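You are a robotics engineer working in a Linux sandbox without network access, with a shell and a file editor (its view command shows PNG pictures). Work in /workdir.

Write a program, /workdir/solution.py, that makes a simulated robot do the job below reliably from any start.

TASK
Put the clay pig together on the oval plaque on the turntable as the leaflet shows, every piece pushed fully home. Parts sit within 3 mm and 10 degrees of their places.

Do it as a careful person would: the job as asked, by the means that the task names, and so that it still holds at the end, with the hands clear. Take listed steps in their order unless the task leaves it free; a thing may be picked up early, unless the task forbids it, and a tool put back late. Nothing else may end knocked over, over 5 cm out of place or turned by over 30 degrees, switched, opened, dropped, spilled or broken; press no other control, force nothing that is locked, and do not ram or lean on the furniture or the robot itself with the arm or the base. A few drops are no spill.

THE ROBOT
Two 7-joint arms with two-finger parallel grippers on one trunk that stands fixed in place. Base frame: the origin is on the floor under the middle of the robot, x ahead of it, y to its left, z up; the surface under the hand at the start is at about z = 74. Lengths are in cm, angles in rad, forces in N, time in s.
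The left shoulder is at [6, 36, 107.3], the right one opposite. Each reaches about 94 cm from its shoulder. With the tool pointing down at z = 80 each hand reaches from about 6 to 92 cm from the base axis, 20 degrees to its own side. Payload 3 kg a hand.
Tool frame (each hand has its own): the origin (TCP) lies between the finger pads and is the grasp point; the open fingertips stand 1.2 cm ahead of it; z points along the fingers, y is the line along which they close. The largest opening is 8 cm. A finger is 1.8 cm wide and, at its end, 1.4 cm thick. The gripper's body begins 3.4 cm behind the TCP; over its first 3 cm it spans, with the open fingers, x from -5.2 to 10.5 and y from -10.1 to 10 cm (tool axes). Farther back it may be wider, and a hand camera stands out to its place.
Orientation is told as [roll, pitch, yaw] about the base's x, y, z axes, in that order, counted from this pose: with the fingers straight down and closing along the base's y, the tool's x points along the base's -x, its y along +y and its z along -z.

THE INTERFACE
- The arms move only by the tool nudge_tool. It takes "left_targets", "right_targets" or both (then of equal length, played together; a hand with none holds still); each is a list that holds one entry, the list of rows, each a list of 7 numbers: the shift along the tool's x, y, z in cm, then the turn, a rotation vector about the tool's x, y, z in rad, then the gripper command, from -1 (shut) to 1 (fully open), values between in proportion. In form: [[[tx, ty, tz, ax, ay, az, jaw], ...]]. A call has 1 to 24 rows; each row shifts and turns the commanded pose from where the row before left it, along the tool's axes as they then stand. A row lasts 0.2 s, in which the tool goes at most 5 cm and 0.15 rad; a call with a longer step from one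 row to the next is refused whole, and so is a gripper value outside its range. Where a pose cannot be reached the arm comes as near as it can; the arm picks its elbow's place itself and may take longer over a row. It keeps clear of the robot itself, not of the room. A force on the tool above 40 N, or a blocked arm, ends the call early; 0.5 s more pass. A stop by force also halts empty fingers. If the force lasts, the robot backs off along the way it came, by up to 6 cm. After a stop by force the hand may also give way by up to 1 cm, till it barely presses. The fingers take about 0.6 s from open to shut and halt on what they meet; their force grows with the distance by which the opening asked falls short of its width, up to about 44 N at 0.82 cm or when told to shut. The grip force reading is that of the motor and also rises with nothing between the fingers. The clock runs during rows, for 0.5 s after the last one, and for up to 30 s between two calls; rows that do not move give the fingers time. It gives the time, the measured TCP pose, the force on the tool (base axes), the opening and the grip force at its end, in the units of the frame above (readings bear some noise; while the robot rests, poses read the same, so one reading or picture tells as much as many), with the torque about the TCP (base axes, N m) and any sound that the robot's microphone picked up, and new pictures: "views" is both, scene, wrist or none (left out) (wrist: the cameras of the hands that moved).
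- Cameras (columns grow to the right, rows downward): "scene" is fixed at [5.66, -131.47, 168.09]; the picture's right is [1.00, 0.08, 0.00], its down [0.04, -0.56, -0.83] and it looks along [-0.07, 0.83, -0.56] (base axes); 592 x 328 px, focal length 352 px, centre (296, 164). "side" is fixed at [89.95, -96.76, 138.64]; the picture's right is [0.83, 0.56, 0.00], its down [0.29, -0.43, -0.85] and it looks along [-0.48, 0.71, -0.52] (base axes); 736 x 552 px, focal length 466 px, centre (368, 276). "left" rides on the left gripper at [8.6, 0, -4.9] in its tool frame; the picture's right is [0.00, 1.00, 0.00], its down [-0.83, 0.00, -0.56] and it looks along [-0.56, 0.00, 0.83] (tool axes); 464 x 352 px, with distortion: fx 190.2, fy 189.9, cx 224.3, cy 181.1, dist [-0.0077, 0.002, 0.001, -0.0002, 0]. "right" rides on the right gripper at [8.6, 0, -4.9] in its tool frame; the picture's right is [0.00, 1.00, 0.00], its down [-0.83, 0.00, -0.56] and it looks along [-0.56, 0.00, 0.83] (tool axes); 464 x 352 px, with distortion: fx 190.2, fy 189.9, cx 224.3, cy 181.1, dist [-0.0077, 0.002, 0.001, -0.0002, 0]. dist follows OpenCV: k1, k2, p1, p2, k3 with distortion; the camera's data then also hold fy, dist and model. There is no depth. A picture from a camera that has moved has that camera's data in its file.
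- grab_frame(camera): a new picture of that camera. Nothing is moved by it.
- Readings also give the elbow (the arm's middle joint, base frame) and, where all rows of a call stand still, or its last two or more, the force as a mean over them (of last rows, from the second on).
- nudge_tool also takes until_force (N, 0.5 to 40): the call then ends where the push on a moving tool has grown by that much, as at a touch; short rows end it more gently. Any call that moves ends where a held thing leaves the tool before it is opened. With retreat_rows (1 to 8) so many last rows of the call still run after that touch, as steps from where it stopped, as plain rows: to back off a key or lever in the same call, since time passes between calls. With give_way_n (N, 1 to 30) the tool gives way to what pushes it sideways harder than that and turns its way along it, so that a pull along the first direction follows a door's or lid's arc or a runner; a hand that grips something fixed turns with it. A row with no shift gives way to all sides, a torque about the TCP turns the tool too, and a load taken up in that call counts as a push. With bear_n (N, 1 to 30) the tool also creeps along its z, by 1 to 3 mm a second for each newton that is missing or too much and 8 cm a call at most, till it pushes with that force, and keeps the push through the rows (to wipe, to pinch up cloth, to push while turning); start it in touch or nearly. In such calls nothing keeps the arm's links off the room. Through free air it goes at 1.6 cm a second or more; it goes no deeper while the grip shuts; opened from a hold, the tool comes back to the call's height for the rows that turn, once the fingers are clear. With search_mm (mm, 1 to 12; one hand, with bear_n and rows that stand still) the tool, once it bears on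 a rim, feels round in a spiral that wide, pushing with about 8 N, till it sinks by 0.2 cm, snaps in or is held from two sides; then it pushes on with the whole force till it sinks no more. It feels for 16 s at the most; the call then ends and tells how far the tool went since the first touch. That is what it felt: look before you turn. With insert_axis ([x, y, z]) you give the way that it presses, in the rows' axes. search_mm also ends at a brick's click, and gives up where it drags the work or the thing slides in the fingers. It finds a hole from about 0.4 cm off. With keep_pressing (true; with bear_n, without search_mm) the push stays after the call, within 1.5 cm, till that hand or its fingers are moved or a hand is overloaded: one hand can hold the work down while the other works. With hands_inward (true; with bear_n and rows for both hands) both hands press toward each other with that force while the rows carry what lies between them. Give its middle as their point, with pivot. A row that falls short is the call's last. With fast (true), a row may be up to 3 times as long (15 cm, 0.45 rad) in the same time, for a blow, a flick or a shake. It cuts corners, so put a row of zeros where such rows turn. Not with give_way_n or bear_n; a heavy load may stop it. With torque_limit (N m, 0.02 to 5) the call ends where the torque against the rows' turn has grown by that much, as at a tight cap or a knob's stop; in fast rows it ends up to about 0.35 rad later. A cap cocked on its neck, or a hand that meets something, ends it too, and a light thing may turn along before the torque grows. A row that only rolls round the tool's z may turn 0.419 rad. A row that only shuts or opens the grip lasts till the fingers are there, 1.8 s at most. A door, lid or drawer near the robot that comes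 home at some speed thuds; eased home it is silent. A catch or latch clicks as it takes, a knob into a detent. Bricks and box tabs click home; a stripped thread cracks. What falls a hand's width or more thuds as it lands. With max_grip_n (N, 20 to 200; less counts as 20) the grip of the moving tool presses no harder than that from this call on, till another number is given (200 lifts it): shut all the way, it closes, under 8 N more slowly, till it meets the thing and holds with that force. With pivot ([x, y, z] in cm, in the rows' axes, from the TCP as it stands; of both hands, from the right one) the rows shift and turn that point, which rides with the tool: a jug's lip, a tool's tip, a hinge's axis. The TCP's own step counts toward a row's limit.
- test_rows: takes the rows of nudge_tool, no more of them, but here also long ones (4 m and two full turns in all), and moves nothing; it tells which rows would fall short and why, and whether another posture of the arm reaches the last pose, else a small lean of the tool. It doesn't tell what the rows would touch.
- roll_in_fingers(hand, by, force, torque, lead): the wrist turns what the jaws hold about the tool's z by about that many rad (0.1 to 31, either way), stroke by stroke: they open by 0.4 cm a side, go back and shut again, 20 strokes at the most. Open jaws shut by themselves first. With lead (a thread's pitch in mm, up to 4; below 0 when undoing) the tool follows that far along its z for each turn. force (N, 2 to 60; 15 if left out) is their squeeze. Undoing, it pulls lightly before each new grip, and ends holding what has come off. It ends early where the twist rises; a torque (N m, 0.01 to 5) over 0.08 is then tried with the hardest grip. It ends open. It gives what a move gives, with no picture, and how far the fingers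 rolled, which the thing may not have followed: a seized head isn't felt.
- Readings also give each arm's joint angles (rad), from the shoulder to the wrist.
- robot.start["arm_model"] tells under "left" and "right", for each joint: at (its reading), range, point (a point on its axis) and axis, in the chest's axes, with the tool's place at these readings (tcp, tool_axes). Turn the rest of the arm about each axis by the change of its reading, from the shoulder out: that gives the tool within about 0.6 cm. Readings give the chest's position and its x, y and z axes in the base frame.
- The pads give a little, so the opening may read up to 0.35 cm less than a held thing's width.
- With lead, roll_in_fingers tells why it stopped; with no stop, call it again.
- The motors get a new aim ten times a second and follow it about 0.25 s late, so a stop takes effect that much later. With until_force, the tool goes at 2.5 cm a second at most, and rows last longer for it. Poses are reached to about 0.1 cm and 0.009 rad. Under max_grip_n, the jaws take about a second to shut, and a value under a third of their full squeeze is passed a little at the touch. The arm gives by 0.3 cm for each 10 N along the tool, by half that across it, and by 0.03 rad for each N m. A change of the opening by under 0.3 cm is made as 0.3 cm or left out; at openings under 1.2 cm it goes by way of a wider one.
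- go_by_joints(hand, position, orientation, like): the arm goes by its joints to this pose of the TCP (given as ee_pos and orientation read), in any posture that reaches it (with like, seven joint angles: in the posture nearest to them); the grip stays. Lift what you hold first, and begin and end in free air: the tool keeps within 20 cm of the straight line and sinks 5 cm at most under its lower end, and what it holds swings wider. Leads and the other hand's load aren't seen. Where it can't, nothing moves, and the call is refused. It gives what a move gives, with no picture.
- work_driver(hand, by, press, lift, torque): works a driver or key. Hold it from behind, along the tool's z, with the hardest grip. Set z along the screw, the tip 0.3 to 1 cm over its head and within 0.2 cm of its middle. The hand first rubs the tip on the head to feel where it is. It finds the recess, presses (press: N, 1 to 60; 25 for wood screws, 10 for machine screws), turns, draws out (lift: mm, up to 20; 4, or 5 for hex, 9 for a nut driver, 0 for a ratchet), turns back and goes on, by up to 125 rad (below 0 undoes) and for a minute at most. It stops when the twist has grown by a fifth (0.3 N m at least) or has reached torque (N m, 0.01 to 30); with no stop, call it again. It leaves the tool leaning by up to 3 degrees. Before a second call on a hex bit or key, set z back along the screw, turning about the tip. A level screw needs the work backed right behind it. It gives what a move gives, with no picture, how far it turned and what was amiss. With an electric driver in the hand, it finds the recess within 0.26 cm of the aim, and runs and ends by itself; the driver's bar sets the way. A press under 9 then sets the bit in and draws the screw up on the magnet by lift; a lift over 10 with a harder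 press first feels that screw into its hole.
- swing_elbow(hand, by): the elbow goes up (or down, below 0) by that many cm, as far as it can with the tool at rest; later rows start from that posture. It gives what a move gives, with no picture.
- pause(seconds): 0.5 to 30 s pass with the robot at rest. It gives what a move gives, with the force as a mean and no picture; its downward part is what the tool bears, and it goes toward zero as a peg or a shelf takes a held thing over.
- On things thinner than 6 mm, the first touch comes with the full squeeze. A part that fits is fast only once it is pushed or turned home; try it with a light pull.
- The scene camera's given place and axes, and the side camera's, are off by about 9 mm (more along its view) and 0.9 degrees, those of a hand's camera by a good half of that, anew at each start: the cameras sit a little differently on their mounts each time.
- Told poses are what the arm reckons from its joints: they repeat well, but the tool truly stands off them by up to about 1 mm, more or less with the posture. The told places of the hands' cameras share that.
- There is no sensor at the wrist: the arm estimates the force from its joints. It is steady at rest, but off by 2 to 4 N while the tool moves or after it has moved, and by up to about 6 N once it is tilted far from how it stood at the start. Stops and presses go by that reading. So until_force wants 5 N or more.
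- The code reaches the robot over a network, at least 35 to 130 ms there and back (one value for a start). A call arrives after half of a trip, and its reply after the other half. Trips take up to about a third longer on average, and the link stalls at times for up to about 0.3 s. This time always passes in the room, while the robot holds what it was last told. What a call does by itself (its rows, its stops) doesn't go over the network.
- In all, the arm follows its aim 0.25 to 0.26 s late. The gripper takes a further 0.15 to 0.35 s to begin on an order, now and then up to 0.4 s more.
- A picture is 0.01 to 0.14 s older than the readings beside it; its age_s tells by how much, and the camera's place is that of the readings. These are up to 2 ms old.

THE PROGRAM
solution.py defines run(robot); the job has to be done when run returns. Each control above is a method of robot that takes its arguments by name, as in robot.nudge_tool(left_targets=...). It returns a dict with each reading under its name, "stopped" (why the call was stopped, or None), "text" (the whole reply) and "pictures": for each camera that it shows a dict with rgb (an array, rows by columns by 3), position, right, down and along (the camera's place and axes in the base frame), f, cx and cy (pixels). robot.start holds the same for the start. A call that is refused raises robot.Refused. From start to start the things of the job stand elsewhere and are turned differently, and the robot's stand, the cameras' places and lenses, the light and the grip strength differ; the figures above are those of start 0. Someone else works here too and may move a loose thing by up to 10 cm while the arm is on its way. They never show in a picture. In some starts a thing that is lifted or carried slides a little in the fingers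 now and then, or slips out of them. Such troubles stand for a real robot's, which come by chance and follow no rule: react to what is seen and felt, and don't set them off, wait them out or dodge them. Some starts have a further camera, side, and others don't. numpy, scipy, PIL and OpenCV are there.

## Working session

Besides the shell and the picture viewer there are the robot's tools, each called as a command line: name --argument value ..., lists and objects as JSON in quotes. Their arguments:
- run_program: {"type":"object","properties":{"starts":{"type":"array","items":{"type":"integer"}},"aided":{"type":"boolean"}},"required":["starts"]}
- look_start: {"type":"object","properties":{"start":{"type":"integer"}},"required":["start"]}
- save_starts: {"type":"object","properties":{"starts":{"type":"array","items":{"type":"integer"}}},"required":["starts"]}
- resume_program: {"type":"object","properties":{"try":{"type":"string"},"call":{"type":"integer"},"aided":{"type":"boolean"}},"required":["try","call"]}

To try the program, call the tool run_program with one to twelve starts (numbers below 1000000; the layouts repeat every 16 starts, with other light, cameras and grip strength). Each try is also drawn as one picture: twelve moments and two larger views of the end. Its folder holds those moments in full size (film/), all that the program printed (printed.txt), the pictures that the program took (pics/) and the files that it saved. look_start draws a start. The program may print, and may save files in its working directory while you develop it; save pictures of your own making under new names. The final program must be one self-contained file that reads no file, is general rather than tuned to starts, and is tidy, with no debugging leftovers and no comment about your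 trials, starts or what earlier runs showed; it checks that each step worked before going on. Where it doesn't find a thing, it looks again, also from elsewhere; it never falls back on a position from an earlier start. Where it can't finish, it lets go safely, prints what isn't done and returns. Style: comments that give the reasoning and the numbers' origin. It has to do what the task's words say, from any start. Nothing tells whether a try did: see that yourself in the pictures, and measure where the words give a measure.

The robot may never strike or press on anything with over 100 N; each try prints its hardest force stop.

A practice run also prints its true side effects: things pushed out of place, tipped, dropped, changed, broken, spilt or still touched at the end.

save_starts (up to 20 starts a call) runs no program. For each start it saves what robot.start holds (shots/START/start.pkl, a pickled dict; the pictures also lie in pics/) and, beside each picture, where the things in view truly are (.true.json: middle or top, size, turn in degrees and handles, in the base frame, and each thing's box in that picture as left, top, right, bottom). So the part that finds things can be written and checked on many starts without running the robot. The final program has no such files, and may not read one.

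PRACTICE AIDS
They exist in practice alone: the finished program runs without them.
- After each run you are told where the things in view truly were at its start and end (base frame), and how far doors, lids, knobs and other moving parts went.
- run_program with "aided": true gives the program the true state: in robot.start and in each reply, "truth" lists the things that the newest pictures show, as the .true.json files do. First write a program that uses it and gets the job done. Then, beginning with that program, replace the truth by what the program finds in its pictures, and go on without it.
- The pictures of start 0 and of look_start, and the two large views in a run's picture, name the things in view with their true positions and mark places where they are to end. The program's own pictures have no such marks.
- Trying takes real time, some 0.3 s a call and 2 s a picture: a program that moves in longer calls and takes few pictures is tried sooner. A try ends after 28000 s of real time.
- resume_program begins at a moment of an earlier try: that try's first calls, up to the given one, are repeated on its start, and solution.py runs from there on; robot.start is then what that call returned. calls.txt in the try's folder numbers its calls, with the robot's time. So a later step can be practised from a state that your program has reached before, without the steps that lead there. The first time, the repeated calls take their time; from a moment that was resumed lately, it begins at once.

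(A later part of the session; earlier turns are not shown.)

run_program --starts '[1002,1003,1004,1006,1008,1009,1010,1012,1015,1007,1005,1001]'

```text
start 1002: the program ran to its end; ended at 995 s after 669 calls; force stops 0; side effects: none; picture: runs/033_start1002/film.png
truly, at the start (base frame, cm): clay arm middle [59.0, -47.6, 75.7], turned -9.0 degrees; clay arm middle [74.1, -37.5, 75.7], turned -179.0 degrees; curly clay tail middle [73.9, -40.7, 75.6], turned -142.0 degrees; clay pig body middle [67.1, 18.0, 77.6], turned -90.0 degrees; clay collar middle [54.6, 38.1, 75.4], turned 13.0 degrees; clay snout middle [65.1, -46.8, 76.2], turned -18.0 degrees; pointed clay hat middle [76.1, -21.5, 76.9], turned 75.0 degrees; clay ear middle [68.8, -24.9, 75.5], turned 38.0 degrees; clay ear middle [75.9, -28.7, 75.5], turned -33.0 degrees; clay pig head middle [67.1, 29.0, 77.2], turned -90.0 degrees; clay trotter middle [47.1, 14.8, 75.9], turned -161.0 degrees; clay trotter middle [66.9, 11.1, 75.9], turned -127.0 degrees; clay apple middle [53.2, 10.9, 76.1], turned -69.0 degrees; dowel block middle [59.1, -33.0, 75.8], turned -90.0 degrees; oval clay plaque middle [60.1, -5.0, 85.9], turned -90.0 degrees; figure turntable plate middle [60.1, -5.0, 80.3], turned to 0.0 degrees (shut 0.0, open 360.0)
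truly, at the end (base frame, cm): clay arm middle [58.9, -2.3, 86.1], turned -133.0 degrees; clay arm middle [59.5, -7.0, 86.1], turned -34.0 degrees; curly clay tail middle [64.4, -4.1, 84.4], turned 96.0 degrees; clay pig body middle [61.4, -4.4, 85.0], turned -84.0 degrees; clay collar middle [61.3, -4.4, 88.3], turned 17.0 degrees; clay snout middle [58.8, -4.7, 91.0], turned 96.0 degrees; pointed clay hat middle [61.4, -4.4, 94.4], turned 33.0 degrees; clay ear middle [61.2, -1.7, 93.0], turned 96.0 degrees; clay ear middle [61.7, -7.1, 93.0], turned 96.0 degrees; clay pig head middle [61.5, -4.4, 91.2], turned -84.0 degrees; clay trotter middle [56.9, -7.6, 83.3], turned -82.0 degrees; clay trotter middle [56.4, -2.4, 83.3], turned -86.0 degrees; clay apple middle [60.9, -10.2, 83.5], turned 112.0 degrees; dowel block middle [59.1, -33.0, 75.8], turned -90.0 degrees; oval clay plaque middle [60.2, -4.6, 85.9], turned -84.0 degrees
truly, parts that move: figure turntable plate turns from 0 (shut) to 360 (open) degrees: 0 at the start, -3.5 to 7.5 on the way, 7.5 at the end
Step 10: the snout has shifted in the fingers.
The pig is together.

start 1003: the program ran to its end; ended at 1309 s after 868 calls; force stops 0; side effects: none; picture: runs/033_start1003/film.png
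truly, at the start (base frame, cm): clay arm middle [44.5, -37.7, 75.7], turned -79.0 degrees; clay arm middle [59.0, -42.6, 75.7], turned 124.0 degrees; curly clay tail middle [63.5, -22.7, 75.6], turned 3.0 degrees; clay pig body middle [62.1, 23.0, 77.6], turned -90.0 degrees; clay collar middle [70.3, 27.7, 75.4], turned -63.0 degrees; clay snout middle [68.1, -13.2, 76.2], turned -16.0 degrees; pointed clay hat middle [42.0, -16.9, 76.9], turned -157.0 degrees; clay ear middle [71.2, -8.0, 75.5], turned -77.0 degrees; clay ear middle [64.0, -17.3, 75.5], turned 152.0 degrees; clay pig head middle [62.1, 34.0, 77.2], turned -90.0 degrees; clay trotter middle [48.5, 17.8, 75.9], turned 94.0 degrees; clay trotter middle [68.3, 40.3, 75.9], turned 147.0 degrees; clay apple middle [41.8, 18.8, 76.1], turned -101.0 degrees; oval clay plaque middle [55.1, 0.0, 85.9], turned -90.0 degrees; figure turntable plate middle [55.1, 0.0, 80.3], turned to 0.0 degrees (shut 0.0, open 360.0); dowel block middle [54.1, -28.0, 75.8], turned -90.0 degrees
truly, at the end (base frame, cm): clay arm middle [54.2, 1.3, 86.1], turned -42.0 degrees; clay arm middle [56.0, -3.0, 86.1], turned -18.0 degrees; curly clay tail middle [59.9, 1.2, 84.4], turned 113.0 degrees; clay pig body middle [57.1, 0.0, 85.0], turned -67.0 degrees; clay collar middle [57.1, 0.1, 88.3], turned -38.0 degrees; clay snout middle [54.7, -0.9, 91.0], turned 112.0 degrees; pointed clay hat middle [57.1, 0.1, 94.4], turned -158.0 degrees; clay ear middle [56.1, 2.6, 93.0], turned 109.0 degrees; clay ear middle [58.1, -2.4, 93.0], turned 112.0 degrees; clay pig head middle [57.2, 0.1, 91.2], turned -68.0 degrees; clay trotter middle [51.7, 0.6, 83.3], turned -67.0 degrees; clay trotter middle [53.7, -4.2, 83.3], turned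 -68.0 degrees; clay apple middle [58.3, -5.6, 83.5], turned -168.0 degrees; dowel block middle [54.1, -28.0, 75.8], turned -90.0 degrees
truly, parts that move: figure turntable plate turns from 0 (shut) to 360 (open) degrees: 0 at the start, -20.5 to 25.6 on the way, 25.6 at the end
Step 6: the arm does not go home.
Step 6: the arm is not where it was seen.
Step 11: there is no free way.
Step 11: there is no free way.
Step 12: there is no free way.
Step 12: there is no free way.
Step 12: there is no free way.
Step 12: there is no free way.
Step 12: there is no free way.
Step 12: there is no free way.
Step 12: there is no free way.
Step 12: there is no free way.
Step 12: there is no free way.
Step 12: there is no free way.
Step 12: there is no free way.
The pig is together.

start 1004: the program ran to its end; ended at 1108 s after 747 calls; force stops 0; side effects: none; picture: runs/033_start1004/film.png
truly, at the start (base frame, cm): clay arm middle [75.6, -41.9, 75.7], turned 86.0 degrees; clay arm middle [65.0, -47.8, 75.7], turned 6.0 degrees; curly clay tail middle [51.7, -23.9, 75.6], turned 87.0 degrees; clay pig body middle [72.1, 18.0, 77.6], turned -90.0 degrees; clay collar middle [51.6, 31.9, 75.4], turned -149.0 degrees; clay snout middle [82.1, -27.0, 75.3], turned -49.0 degrees; pointed clay hat middle [50.7, -36.8, 76.9], turned 168.0 degrees; clay ear middle [48.1, -30.9, 75.9], turned 66.0 degrees; clay ear middle [52.8, -42.7, 75.5], turned 37.0 degrees; clay pig head middle [72.1, 29.0, 77.2], turned -90.0 degrees; clay trotter middle [50.6, 19.7, 75.9], turned -7.0 degrees; clay trotter middle [79.3, 19.2, 75.9], turned 150.0 degrees; clay apple middle [80.3, 13.7, 76.1], turned 166.0 degrees; oval clay plaque middle [65.1, -5.0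, 85.9], turned -90.0 degrees; figure turntable plate middle [65.1, -5.0, 80.3], turned to -0.0 degrees (shut 0.0, open 360.0); dowel block middle [64.1, -33.0, 75.8], turned -90.0 degrees
truly, at the end (base frame, cm): clay arm middle [64.6, -2.6, 86.1], turned -147.0 degrees; clay arm middle [63.9, -7.3, 86.1], turned -49.0 degrees; curly clay tail middle [69.5, -5.7, 84.4], turned 94.0 degrees; clay pig body middle [66.4, -5.3, 85.0], turned -98.0 degrees; clay collar middle [66.4, -5.3, 88.3], turned -175.0 degrees; clay snout middle [63.8, -5.1, 91.0], turned -95.0 degrees; pointed clay hat middle [66.4, -5.3, 94.4], turned 115.0 degrees; clay ear middle [66.2, -8.0, 93.0], turned 85.0 degrees; clay ear middle [66.7, -2.6, 93.0], turned 85.0 degrees; clay pig head middle [66.5, -5.3, 91.2], turned -95.0 degrees; clay trotter middle [61.3, -7.2, 83.3], turned -100.0 degrees; clay trotter middle [62.0, -2.0, 83.3], turned -99.0 degrees; clay apple middle [64.5, -10.8, 83.5], turned 155.0 degrees; dowel block middle [64.1, -33.0, 75.8], turned -90.0 degrees
truly, parts that move: figure turntable plate turns from 0 (shut) to 360 (open) degrees: -0 at the start, -36.2 to 6.8 on the way, -8.2 at the end
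Step 1: the body is not where it was seen.
Step 12: the pig is not where it was.
The pig is together.

start 1006: the program ran to its end; ended at 1051 s after 670 calls; force stops 0; side effects: none; picture: runs/033_start1006/film.png
truly, at the start (base frame, cm): clay arm middle [52.1, -28.1, 75.7], turned -114.0 degrees; clay arm middle [74.4, -29.4, 75.7], turned 154.0 degrees; curly clay tail middle [79.6, -32.9, 75.6], turned -29.0 degrees; clay pig body middle [72.1, 23.0, 77.6], turned -90.0 degrees; clay collar middle [49.8, 22.3, 75.4], turned -115.0 degrees; clay snout middle [50.1, -35.0, 76.2], turned -1.0 degrees; pointed clay hat middle [52.2, -19.0, 75.8], turned -103.0 degrees; clay ear middle [80.7, -6.2, 75.5], turned -79.0 degrees; clay ear middle [52.9, -23.8, 75.5], turned 71.0 degrees; clay pig head middle [72.1, 34.0, 77.2], turned -90.0 degrees; clay trotter middle [64.6, 27.7, 75.9], turned 49.0 degrees; clay trotter middle [58.9, 24.5, 75.9], turned 144.0 degrees; clay apple middle [62.8, 37.2, 76.1], turned 14.0 degrees; oval clay plaque middle [65.1, 0.0, 85.9], turned -90.0 degrees; figure turntable plate middle [65.1, 0.0, 80.3], turned to 0.0 degrees (shut 0.0, open 360.0); dowel block middle [64.1, -28.0, 75.8], turned -90.0 degrees
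truly, at the end (base frame, cm): clay arm middle [64.5, -2.2, 86.1], turned -38.0 degrees; clay arm middle [64.3, 2.5, 86.1], turned -136.0 degrees; curly clay tail middle [69.7, 0.4, 84.4], turned 104.0 degrees; clay pig body middle [66.6, 0.3, 85.0], turned -87.0 degrees; clay collar middle [66.7, 0.2, 88.3], turned -123.0 degrees; clay snout middle [64.0, 0.0, 91.0], turned -86.0 degrees; pointed clay hat middle [66.6, 0.2, 94.4], turned 15.0 degrees; clay ear middle [66.5, 2.9, 93.0], turned 94.0 degrees; clay ear middle [66.8, -2.5, 93.0], turned 93.0 degrees; clay pig head middle [66.7, 0.2, 91.2], turned -87.0 degrees; clay trotter middle [61.7, 2.5, 83.3], turned -88.0 degrees; clay trotter middle [62.0, -2.6, 83.3], turned -86.0 degrees; clay apple middle [65.8, -5.5, 83.5], turned -33.0 degrees; dowel block middle [64.1, -28.0, 75.8], turned -90.0 degrees
truly, parts that move: figure turntable plate turns from 0 (shut) to 360 (open) degrees: 0 at the start, 0 to 7.1 on the way, 1.3 at the end
The pig is together.

start 1008: the program ran to its end; ended at 1442 s after 895 calls; force stops 0; side effects: none; picture: runs/033_start1008/film.png
truly, at the start (base frame, cm): clay arm middle [47.9, -26.5, 76.0], turned -102.0 degrees; clay arm middle [75.4, -32.4, 75.7], turned 146.0 degrees; clay pig body middle [72.1, 23.0, 77.6], turned -90.0 degrees; clay collar middle [73.7, 15.0, 75.4], turned 116.0 degrees; clay snout middle [51.3, -22.8, 76.2], turned 179.0 degrees; pointed clay hat middle [52.6, -29.5, 76.9], turned -30.0 degrees; clay ear middle [76.0, -39.6, 75.5], turned 125.0 degrees; clay ear middle [75.7, -36.0, 75.5], turned 17.0 degrees; clay pig head middle [72.1, 34.0, 77.2], turned -90.0 degrees; clay trotter middle [56.5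, 40.8, 75.9], turned 61.0 degrees; clay trotter middle [79.7, 8.4, 75.9], turned -107.0 degrees; clay apple middle [79.7, 37.9, 76.1], turned 115.0 degrees; oval clay plaque middle [65.1, 0.0, 85.9], turned -90.0 degrees; dowel block middle [64.1, -28.0, 75.8], turned -90.0 degrees; figure turntable plate middle [65.1, 0.0, 80.3], turned to 0.0 degrees (shut 0.0, open 360.0); figure turntable middle [65.1, 0.0, 77.1], turned -90.0 degrees
truly, at the end (base frame, cm): clay arm middle [64.2, -2.3, 86.1], turned 130.0 degrees; clay arm middle [64.2, 2.4, 86.1], turned -140.0 degrees; curly clay tail middle [69.5, 0.0, 84.4], turned 93.0 degrees; clay pig body middle [66.4, 0.1, 85.0], turned -91.0 degrees; clay collar middle [66.4, 0.1, 88.3], turned 119.0 degrees; clay snout middle [63.8, 0.1, 91.0], turned 90.0 degrees; pointed clay hat middle [66.4, 0.0, 94.4], turned 17.0 degrees; clay ear middle [66.5, 2.7, 93.0], turned 89.0 degrees; clay ear middle [66.4, -2.7, 93.0], turned 90.0 degrees; clay pig head middle [66.5, 0.0, 91.2], turned -91.0 degrees; clay trotter middle [61.7, -2.5, 83.3], turned -90.0 degrees; clay trotter middle [61.7, 2.7, 83.3], turned -92.0 degrees; clay apple middle [65.2, -5.6, 83.5], turned -6.0 degrees; dowel block middle [64.1, -28.0, 75.8], turned -90.0 degrees
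truly, parts that move: figure turntable plate turns from 0 (shut) to 360 (open) degrees: 0 at the start, -49 to 2.6 on the way, -4.1 at the end
Step 12: the pig is not where it was.
The pig is together.

start 1009: the program ran to its end; ended at 1104 s after 707 calls; force stops 0; side effects: none; picture: runs/033_start1009/film.png
truly, at the start (base frame, cm): clay arm middle [38.2, -18.0, 76.0], turned 19.0 degrees; clay arm middle [37.9, -29.8, 76.0], turned -118.0 degrees; curly clay tail middle [66.0, -35.6, 75.6], turned 40.0 degrees; clay pig body middle [62.1, 13.0, 77.6], turned -90.0 degrees; clay collar middle [41.4, 19.0, 75.4], turned 174.0 degrees; clay snout middle [43.8, -26.4, 76.2], turned 65.0 degrees; pointed clay hat middle [66.3, -27.9, 76.9], turned 149.0 degrees; clay ear middle [55.5, -51.2, 75.5], turned 56.0 degrees; clay ear middle [67.2, -32.0, 75.5], turned -85.0 degrees; clay pig head middle [62.1, 24.0, 77.2], turned -90.0 degrees; clay trotter middle [50.6, 18.6, 75.9], turned -37.0 degrees; clay trotter middle [36.0, 9.1, 75.1], turned -150.0 degrees; clay apple middle [56.1, 28.5, 76.1], turned 143.0 degrees; oval clay plaque middle [55.1, -10.0, 85.9], turned -90.0 degrees; figure turntable plate middle [55.1, -10.0, 80.3], turned to 0.0 degrees (shut 0.0, open 360.0); dowel block middle [54.1, -38.0, 75.8], turned -90.0 degrees
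truly, at the end (base frame, cm): clay arm middle [54.2, -7.6, 86.1], turned 11.0 degrees; clay arm middle [54.5, -12.4, 86.1], turned 176.0 degrees; curly clay tail middle [59.6, -9.7, 84.4], turned 96.0 degrees; clay pig body middle [56.5, -9.9, 85.0], turned -87.0 degrees; clay collar middle [56.5, -9.9, 88.3], turned 156.0 degrees; clay snout middle [54.0, -10.0, 91.0], turned 93.0 degrees; pointed clay hat middle [56.6, -9.8, 94.4], turned 119.0 degrees; clay ear middle [56.7, -12.5, 93.0], turned 91.0 degrees; clay ear middle [56.5, -7.2, 93.0], turned 91.0 degrees; clay pig head middle [56.7, -9.8, 91.2], turned -87.0 degrees; clay trotter middle [51.9, -12.7, 83.3], turned -86.0 degrees; clay trotter middle [51.7, -7.5, 83.3], turned -87.0 degrees; clay apple middle [55.7, -15.6, 83.5], turned 71.0 degrees; dowel block middle [54.1, -38.0, 75.8], turned -90.0 degrees; oval clay plaque middle [55.4, -9.9, 85.9], turned -87.0 degrees; figure turntable plate middle [55.1, -10.0, 80.3], turned to 3.2 degrees (shut 0.0, open 360.0)
truly, parts that move: figure turntable plate turns from 0 (shut) to 360 (open) degrees: 0 at the start, -0.9 to 3.2 on the way, 3.2 at the end
Step 4: there is no free way.
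Step 5: what looked like the arm is the ear.
Step 5: what looked like the arm is the ear.
Step 11: the grip on the ear failed.
The pig is together.

start 1010: the program ran to its end; ended at 1435 s after 990 calls; force stops 0; side effects: none; picture: runs/033_start1010/film.png
truly, at the start (base frame, cm): clay arm middle [72.7, -40.6, 75.7], turned -25.0 degrees; clay arm middle [48.0, -47.8, 75.7], turned -158.0 degrees; curly clay tail middle [44.8, -44.5, 75.6], turned -175.0 degrees; clay pig body middle [67.1, 13.0, 77.6], turned -90.0 degrees; clay collar middle [56.3, 27.9, 75.4], turned -29.0 degrees; clay snout middle [52.9, -53.3, 76.2], turned -117.0 degrees; pointed clay hat middle [70.2, -44.8, 76.9], turned 39.0 degrees; clay ear middle [49.1, -33.6, 75.5], turned 16.0 degrees; clay ear middle [47.7, -43.5, 75.5], turned -86.0 degrees; clay pig head middle [67.1, 24.0, 77.2], turned -90.0 degrees; clay trotter middle [80.4, 16.7, 75.0], turned -1.0 degrees; clay trotter middle [74.5, 6.1, 75.9], turned -65.0 degrees; clay apple middle [51.2, 7.3, 76.1], turned 84.0 degrees; dowel block middle [59.1, -38.0, 75.8], turned -90.0 degrees; oval clay plaque middle [60.1, -10.0, 85.9], turned -90.0 degrees; figure turntable plate middle [60.1, -10.0, 80.3], turned to 0.0 degrees (shut 0.0, open 360.0)
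truly, at the end (base frame, cm): clay arm middle [59.8, -12.4, 86.1], turned -23.0 degrees; clay arm middle [58.3, -7.9, 86.2], turned -101.0 degrees; curly clay tail middle [64.1, -8.5, 84.4], turned 97.0 degrees; clay pig body middle [61.1, -9.5, 85.0], turned -72.0 degrees; clay collar middle [61.1, -9.4, 88.3], turned -21.0 degrees; clay snout middle [58.6, -10.1, 91.0], turned -74.0 degrees; pointed clay hat middle [61.1, -9.4, 94.4], turned -7.0 degrees; clay ear middle [60.4, -6.8, 93.0], turned 106.0 degrees; clay ear middle [61.9, -12.0, 93.0], turned 101.0 degrees; clay pig head middle [61.2, -9.4, 91.2], turned -74.0 degrees; clay trotter middle [55.7, -8.5, 83.3], turned -73.0 degrees; clay trotter middle [57.4, -13.4, 83.3], turned -71.0 degrees; clay apple middle [61.8, -15.2, 83.5], turned -172.0 degrees; dowel block middle [59.1, -38.0, 75.8], turned -90.0 degrees; oval clay plaque middle [60.0, -9.8, 85.9], turned -72.0 degrees; figure turntable plate middle [60.1, -10.0, 80.3], turned to 18.2 degrees (shut 0.0, open 360.0)
truly, parts that move: figure turntable plate turns from 0 (shut) to 360 (open) degrees: 0 at the start, -0.1 to 36.5 on the way, 18.2 at the end
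Step 4: the trotter does not go home.
Step 4: the trotter is not where it was seen.
The pig is together.

start 1012: the program ran to its end; ended at 1192 s after 724 calls; force stops 0; side effects: none; picture: runs/033_start1012/film.png
truly, at the start (base frame, cm): clay arm middle [58.3, -26.4, 75.7], turned 98.0 degrees; clay arm middle [85.0, -22.2, 75.7], turned 12.0 degrees; curly clay tail middle [83.0, -26.7, 75.6], turned -38.0 degrees; clay pig body middle [77.1, 28.0, 77.6], turned -90.0 degrees; clay collar middle [85.0, 16.1, 75.4], turned -140.0 degrees; clay snout middle [87.0, 1.1, 75.3], turned -32.0 degrees; pointed clay hat middle [79.7, -17.5, 76.9], turned -99.0 degrees; clay ear middle [87.1, -15.3, 75.9], turned 33.0 degrees; clay ear middle [69.3, -36.5, 75.5], turned -31.0 degrees; clay pig head middle [77.1, 39.0, 77.2], turned -90.0 degrees; clay trotter middle [62.7, 37.2, 75.9], turned -116.0 degrees; clay trotter middle [65.0, 32.4, 75.9], turned -169.0 degrees; clay apple middle [55.5, 18.5, 76.1], turned 72.0 degrees; dowel block middle [69.1, -23.0, 75.8], turned -90.0 degrees; oval clay plaque middle [70.1, 5.0, 85.9], turned -90.0 degrees; figure turntable plate middle [70.1, 5.0, 80.3], turned to 0.0 degrees (shut 0.0, open 360.0)
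truly, at the end (base frame, cm): clay arm middle [69.2, 3.2, 86.1], turned -40.0 degrees; clay arm middle [69.1, 7.9, 86.1], turned -138.0 degrees; curly clay tail middle [74.4, 5.7, 84.4], turned 80.0 degrees; clay pig body middle [71.3, 5.6, 85.0], turned -88.0 degrees; clay collar middle [71.3, 5.6, 88.3], turned -142.0 degrees; clay snout middle [68.7, 5.6, 91.0], turned 91.0 degrees; pointed clay hat middle [71.3, 5.6, 94.4], turned -148.0 degrees; clay ear middle [71.4, 2.9, 93.0], turned -90.0 degrees; clay ear middle [71.3, 8.3, 93.0], turned 91.0 degrees; clay pig head middle [71.4, 5.6, 91.2], turned -90.0 degrees; clay trotter middle [66.5, 8.1, 83.3], turned -88.0 degrees; clay trotter middle [66.7, 2.9, 83.3], turned -89.0 degrees; clay apple middle [70.3, -0.1, 83.5], turned 144.0 degrees
truly, parts that move: figure turntable plate turns from 0 (shut) to 360 (open) degrees: 0 at the start, -0.7 to 6 on the way, 5.2 at the end
The pig is together.

start 1015: the program ran to its end; ended at 1439 s after 861 calls; force stops 1, the hardest at 40 N; side effects: none; picture: runs/033_start1015/film.png
truly, at the start (base frame, cm): clay arm middle [49.3, -15.7, 75.7], turned 2.0 degrees; clay arm middle [49.5, -34.8, 75.7], turned -104.0 degrees; curly clay tail middle [49.2, -24.1, 75.6], turned -34.0 degrees; clay pig body middle [67.1, 28.0, 77.6], turned -90.0 degrees; clay collar middle [75.0, 27.1, 75.4], turned -24.0 degrees; clay snout middle [63.9, -10.0, 76.2], turned 56.0 degrees; pointed clay hat middle [58.8, -13.4, 76.9], turned 176.0 degrees; clay ear middle [70.7, -20.1, 75.5], turned -45.0 degrees; clay ear middle [69.0, -16.1, 75.5], turned -179.0 degrees; clay pig head middle [67.1, 39.0, 77.2], turned -90.0 degrees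; clay trotter middle [45.9, 19.4, 75.9], turned 84.0 degrees; clay trotter middle [54.4, 45.4, 75.9], turned -126.0 degrees; clay apple middle [73.4, 16.4, 76.1], turned 9.0 degrees; dowel block middle [59.1, -23.0, 75.8], turned -90.0 degrees; oval clay plaque middle [60.1, 5.0, 85.9], turned -90.0 degrees; figure turntable plate middle [60.1, 5.0, 80.3], turned to -0.0 degrees (shut 0.0, open 360.0)
truly, at the end (base frame, cm): clay arm middle [59.5, 7.2, 86.1], turned -142.0 degrees; clay arm middle [60.1, 2.5, 86.1], turned -43.0 degrees; curly clay tail middle [65.0, 5.6, 84.4], turned 70.0 degrees; clay pig body middle [61.9, 5.2, 85.0], turned -82.0 degrees; clay collar middle [62.0, 5.1, 88.3], turned 4.0 degrees; clay snout middle [59.4, 4.9, 91.0], turned 96.0 degrees; pointed clay hat middle [62.0, 5.2, 94.4], turned -175.0 degrees; clay ear middle [62.3, 2.5, 93.0], turned 96.0 degrees; clay ear middle [61.7, 7.9, 93.0], turned 96.0 degrees; clay pig head middle [62.0, 5.2, 91.2], turned -84.0 degrees; clay trotter middle [56.9, 7.2, 83.3], turned -86.0 degrees; clay trotter middle [57.6, 2.0, 83.3], turned -82.0 degrees; clay apple middle [61.5, -0.6, 83.5], turned -82.0 degrees; dowel block middle [59.1, -23.0, 75.8], turned -90.0 degrees; oval clay plaque middle [60.8, 5.0, 85.9], turned -83.0 degrees; figure turntable plate middle [60.2, 5.4, 80.3], turned to 8.8 degrees (shut 0.0, open 360.0)
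truly, parts that move: figure turntable plate turns from 0 (shut) to 360 (open) degrees: -0 at the start, -18.1 to 10.7 on the way, 8.8 at the end
Step 1: the body is not where it was seen.
Step 6: the grip on the arm failed.
Step 8: the grip on the tail failed.
The pig is together.

start 1007: the program ran to its end; ended at 1072 s after 701 calls; force stops 0; side effects: none; picture: runs/033_start1007/film.png
truly, at the start (base frame, cm): clay arm middle [46.4, -29.5, 75.7], turned 75.0 degrees; clay arm middle [60.3, -33.7, 75.7], turned 41.0 degrees; curly clay tail middle [55.2, -34.7, 75.6], turned 23.0 degrees; clay pig body middle [67.1, 28.0, 77.6], turned -90.0 degrees; clay collar middle [42.9, 12.5, 75.2], turned 178.0 degrees; clay snout middle [47.1, -17.1, 76.2], turned 133.0 degrees; pointed clay hat middle [70.7, -20.7, 75.8], turned 11.0 degrees; clay ear middle [72.5, -17.1, 75.5], turned -5.0 degrees; clay ear middle [70.3, -36.6, 75.5], turned 45.0 degrees; clay pig head middle [67.1, 39.0, 77.2], turned -90.0 degrees; clay trotter middle [67.6, 20.4, 75.9], turned 101.0 degrees; clay trotter middle [49.1, 39.7, 75.9], turned -147.0 degrees; clay apple middle [51.0, 18.5, 76.1], turned -75.0 degrees; dowel block middle [59.1, -23.0, 75.8], turned -90.0 degrees; oval clay plaque middle [60.1, 5.0, 85.9], turned -90.0 degrees; figure turntable plate middle [60.1, 5.0, 80.3], turned to 0.0 degrees (shut 0.0, open 360.0)
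truly, at the end (base frame, cm): clay arm middle [59.2, 2.7, 86.1], turned -46.0 degrees; clay arm middle [59.6, 7.5, 86.2], turned -139.0 degrees; curly clay tail middle [64.6, 4.7, 84.4], turned -65.0 degrees; clay pig body middle [61.5, 4.9, 85.0], turned -95.0 degrees; clay collar middle [61.6, 4.9, 88.3], turned 177.0 degrees; clay snout middle [58.9, 5.0, 91.0], turned 89.0 degrees; pointed clay hat middle [61.5, 4.9, 94.4], turned -49.0 degrees; clay ear middle [61.6, 7.6, 93.0], turned 89.0 degrees; clay ear middle [61.5, 2.2, 93.0], turned 89.0 degrees; clay pig head middle [61.6, 4.9, 91.2], turned -91.0 degrees; clay trotter middle [57.0, 7.9, 83.3], turned -95.0 degrees; clay trotter middle [56.6, 2.7, 83.3], turned -94.0 degrees; clay apple middle [59.9, -0.6, 83.5], turned 17.0 degrees; dowel block middle [59.1, -23.0, 75.8], turned -90.0 degrees; oval clay plaque middle [60.4, 5.0, 85.9], turned -95.0 degrees
truly, parts that move: figure turntable plate turns from 0 (shut) to 360 (open) degrees: 0 at the start, -4.8 to 1.9 on the way, -4.7 at the end
Step 8: the tail is not where it was seen.
Step 8: the tail has moved a little.
The pig is together.

start 1005: the program ran to its end; ended at 1111 s after 724 calls; force stops 0; side effects: none; picture: runs/033_start1005/film.png
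truly, at the start (base frame, cm): clay arm middle [66.7, -47.4, 75.7], turned -23.0 degrees; clay arm middle [44.6, -50.2, 75.7], turned -83.0 degrees; curly clay tail middle [38.8, -35.5, 75.6], turned 141.0 degrees; clay pig body middle [62.1, 13.0, 77.6], turned -90.0 degrees; clay collar middle [43.3, 9.4, 75.4], turned 12.0 degrees; clay snout middle [48.3, -50.6, 76.5], turned -129.0 degrees; pointed clay hat middle [41.9, -39.0, 75.8], turned -56.0 degrees; clay ear middle [39.7, -31.9, 75.5], turned -147.0 degrees; clay ear middle [50.5, -51.3, 75.5], turned 104.0 degrees; clay pig head middle [62.1, 24.0, 77.2], turned -90.0 degrees; clay trotter middle [45.8, 17.1, 75.9], turned 40.0 degrees; clay trotter middle [44.5, 24.0, 75.9], turned 83.0 degrees; clay apple middle [69.4, 3.7, 76.1], turned 67.0 degrees; oval clay plaque middle [55.1, -10.0, 85.9], turned -90.0 degrees; figure turntable plate middle [55.1, -10.0, 80.3], turned to -0.0 degrees (shut 0.0, open 360.0); dowel block middle [54.1, -38.0, 75.8], turned -90.0 degrees
truly, at the end (base frame, cm): clay arm middle [54.8, -12.5, 86.1], turned -46.0 degrees; clay arm middle [54.5, -7.8, 86.1], turned -110.0 degrees; curly clay tail middle [59.9, -9.7, 84.4], turned 95.0 degrees; clay pig body middle [56.8, -9.9, 85.0], turned -85.0 degrees; clay collar middle [56.9, -9.9, 88.3], turned 16.0 degrees; clay snout middle [54.1, -10.2, 91.0], turned 93.0 degrees; pointed clay hat middle [56.8, -10.0, 94.4], turned -156.0 degrees; clay ear middle [57.0, -12.6, 93.0], turned 94.0 degrees; clay ear middle [56.7, -7.3, 93.0], turned 94.0 degrees; clay pig head middle [56.9, -9.9, 91.2], turned -86.0 degrees; clay trotter middle [52.2, -12.8, 83.3], turned -88.0 degrees; clay trotter middle [51.9, -7.6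, 83.3], turned -90.0 degrees; clay apple middle [56.1, -15.7, 83.5], turned -97.0 degrees; dowel block middle [54.1, -38.0, 75.8], turned -90.0 degrees; oval clay plaque middle [55.7, -10.0, 85.9], turned -86.0 degrees; figure turntable plate middle [55.1, -10.0, 80.3], turned to 4.1 degrees (shut 0.0, open 360.0)
truly, parts that move: figure turntable plate turns from 0 (shut) to 360 (open) degrees: -0 at the start, -0.4 to 7.2 on the way, 4.1 at the end
Step 8: the tail is not where it was seen.
Step 8: what looked like the tail is the ear.
The pig is together.

start 1001: the program ran to its end; ended at 1035 s after 692 calls; force stops 0; side effects: none; picture: runs/033_start1001/film.png
truly, at the start (base frame, cm): clay arm middle [46.2, -42.0, 75.7], turned -178.0 degrees; clay arm middle [74.8, -33.6, 75.7], turned 156.0 degrees; curly clay tail middle [42.7, -40.1, 75.7], turned -139.0 degrees; clay pig body middle [67.1, 13.0, 77.6], turned -90.0 degrees; clay collar middle [43.9, 21.4, 75.4], turned 159.0 degrees; clay snout middle [51.3, -50.8, 76.2], turned -92.0 degrees; pointed clay hat middle [69.4, -39.2, 76.9], turned 59.0 degrees; clay ear middle [59.0, -48.3, 75.5], turned 148.0 degrees; clay ear middle [53.3, -26.6, 75.5], turned -112.0 degrees; clay pig head middle [67.1, 24.0, 77.2], turned -90.0 degrees; clay trotter middle [75.2, 25.7, 75.9], turned -107.0 degrees; clay trotter middle [42.7, 8.9, 75.6], turned 96.0 degrees; clay apple middle [72.2, 2.4, 76.1], turned -13.0 degrees; oval clay plaque middle [60.1, -10.0, 85.9], turned -90.0 degrees; dowel block middle [59.1, -38.0, 75.8], turned -90.0 degrees; figure turntable plate middle [60.1, -10.0, 80.3], turned to 0.0 degrees (shut 0.0, open 360.0)
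truly, at the end (base frame, cm): clay arm middle [59.4, -8.0, 86.1], turned -123.0 degrees; clay arm middle [58.7, -12.7, 86.1], turned -60.0 degrees; curly clay tail middle [64.2, -11.2, 84.4], turned 81.0 degrees; clay pig body middle [61.2, -10.7, 85.0], turned -99.0 degrees; clay collar middle [61.3, -10.7, 88.3], turned 162.0 degrees; clay snout middle [58.7, -10.1, 91.0], turned 77.0 degrees; pointed clay hat middle [61.2, -10.6, 94.4], turned 119.0 degrees; clay ear middle [60.6, -13.3, 93.0], turned 77.0 degrees; clay ear middle [61.8, -8.0, 93.0], turned 73.0 degrees; clay pig head middle [61.3, -10.6, 91.2], turned -103.0 degrees; clay trotter middle [55.9, -12.1, 83.3], turned -104.0 degrees; clay trotter middle [57.1, -7.1, 83.3], turned -103.0 degrees; clay apple middle [58.8, -16.0, 83.5], turned -145.0 degrees; dowel block middle [59.1, -38.0, 75.8], turned -90.0 degrees; oval clay plaque middle [60.1, -10.4, 85.9], turned -103.0 degrees; figure turntable plate middle [60.1, -10.0, 80.3], turned to -13.6 degrees (shut 0.0, open 360.0)
truly, parts that move: figure turntable plate turns from 0 (shut) to 360 (open) degrees: 0 at the start, -24.5 to 1.2 on the way, -13.6 at the end
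The pig is together.
```

```bash
cd /workdir; grep -l "truly" -r runs/033_start1003 | head; ls runs/033_start1003; sed -n '1,3p' runs/033_start1015/calls.txt | cut -c1-200; grep -n -i "stop" runs/033_start1015/calls.txt | cut -c1-200 | head -20; cat runs/033_start1015/printed.txt
```

```text
calls.txt
film
film.png
pics
printed.txt
solution.py
1 2.6 s go_by_joints
2 4.6 s go_by_joints
3 4.7 s grab_frame
Step 1: the body is not where it was seen.
Step 6: the grip on the arm failed.
Step 8: the grip on the tail failed.
The pig is together.
```

View /workdir/runs/033_start1003/film.png

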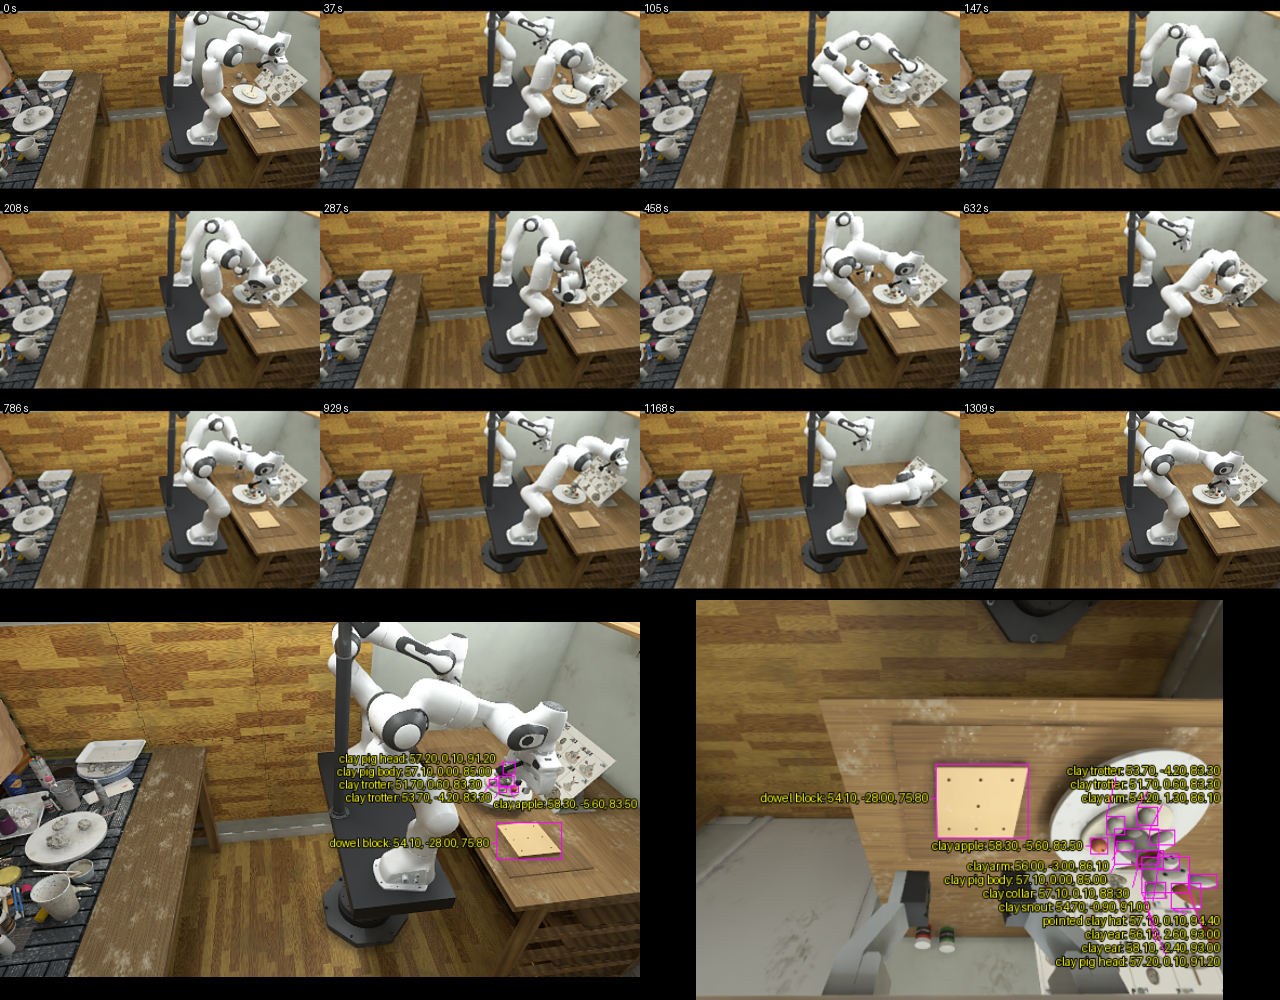

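```bash
cd /workdir; cmp solution.py bak/final_033.py && echo same; wc -l solution.py; ls; ls src
```

```text
same
2862 solution.py
__pycache__
bak
build_final
build_x
dev
fakerun
lastlog
lg
log.txt
offlog
pics
runs
shots
solution.py
src
start0
tool_truth.py
v
a_maths.py
b_kin.py
c_solid.py
d_parts.py
e_view.py
f_room.py
g_rig.py
h_plan.py
i_scene.py
j_eyes.py
k_find.py
m_job.py
n_work.py
x_run.py
```

```bash
cd /workdir; ls runs | tail -30; for s in 1003 1015 1004 1008; do echo == $s; cat runs/033*$s/printed.txt; done; wc -l src/*
```

```text
031_start118
031_start119
031_start120
031_start123
031_start125
031_start127
032_start128
032_start129
032_start130
032_start131
032_start132
032_start133
032_start134
032_start135
032_start136
032_start137
032_start141
032_start143
033_start1001
033_start1002
033_start1003
033_start1004
033_start1005
033_start1006
033_start1007
033_start1008
033_start1009
033_start1010
033_start1012
033_start1015
== 1003
Step 6: the arm does not go home.
Step 6: the arm is not where it was seen.
Step 11: there is no free way.
Step 11: there is no free way.
Step 12: there is no free way.
Step 12: there is no free way.
Step 12: there is no free way.
Step 12: there is no free way.
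Step 12: there is no free way.
Step 12: there is no free way.
Step 12: there is no free way.
Step 12: there is no free way.
Step 12: there is no free way.
Step 12: there is no free way.
Step 12: there is no free way.
The pig is together.
== 1015
Step 1: the body is not where it was seen.
Step 6: the grip on the arm failed.
Step 8: the grip on the tail failed.
The pig is together.
== 1004
Step 1: the body is not where it was seen.
Step 12: the pig is not where it was.
The pig is together.
== 1008
Step 12: the pig is not where it was.
The pig is together.
   120 src/a_maths.py
    89 src/b_kin.py
    95 src/c_solid.py
   119 src/d_parts.py
   279 src/e_view.py
   193 src/f_room.py
   246 src/g_rig.py
   426 src/h_plan.py
    95 src/i_scene.py
   112 src/j_eyes.py
   329 src/k_find.py
   213 src/m_job.py
   536 src/n_work.py
    10 src/x_run.py
  2862 total
```

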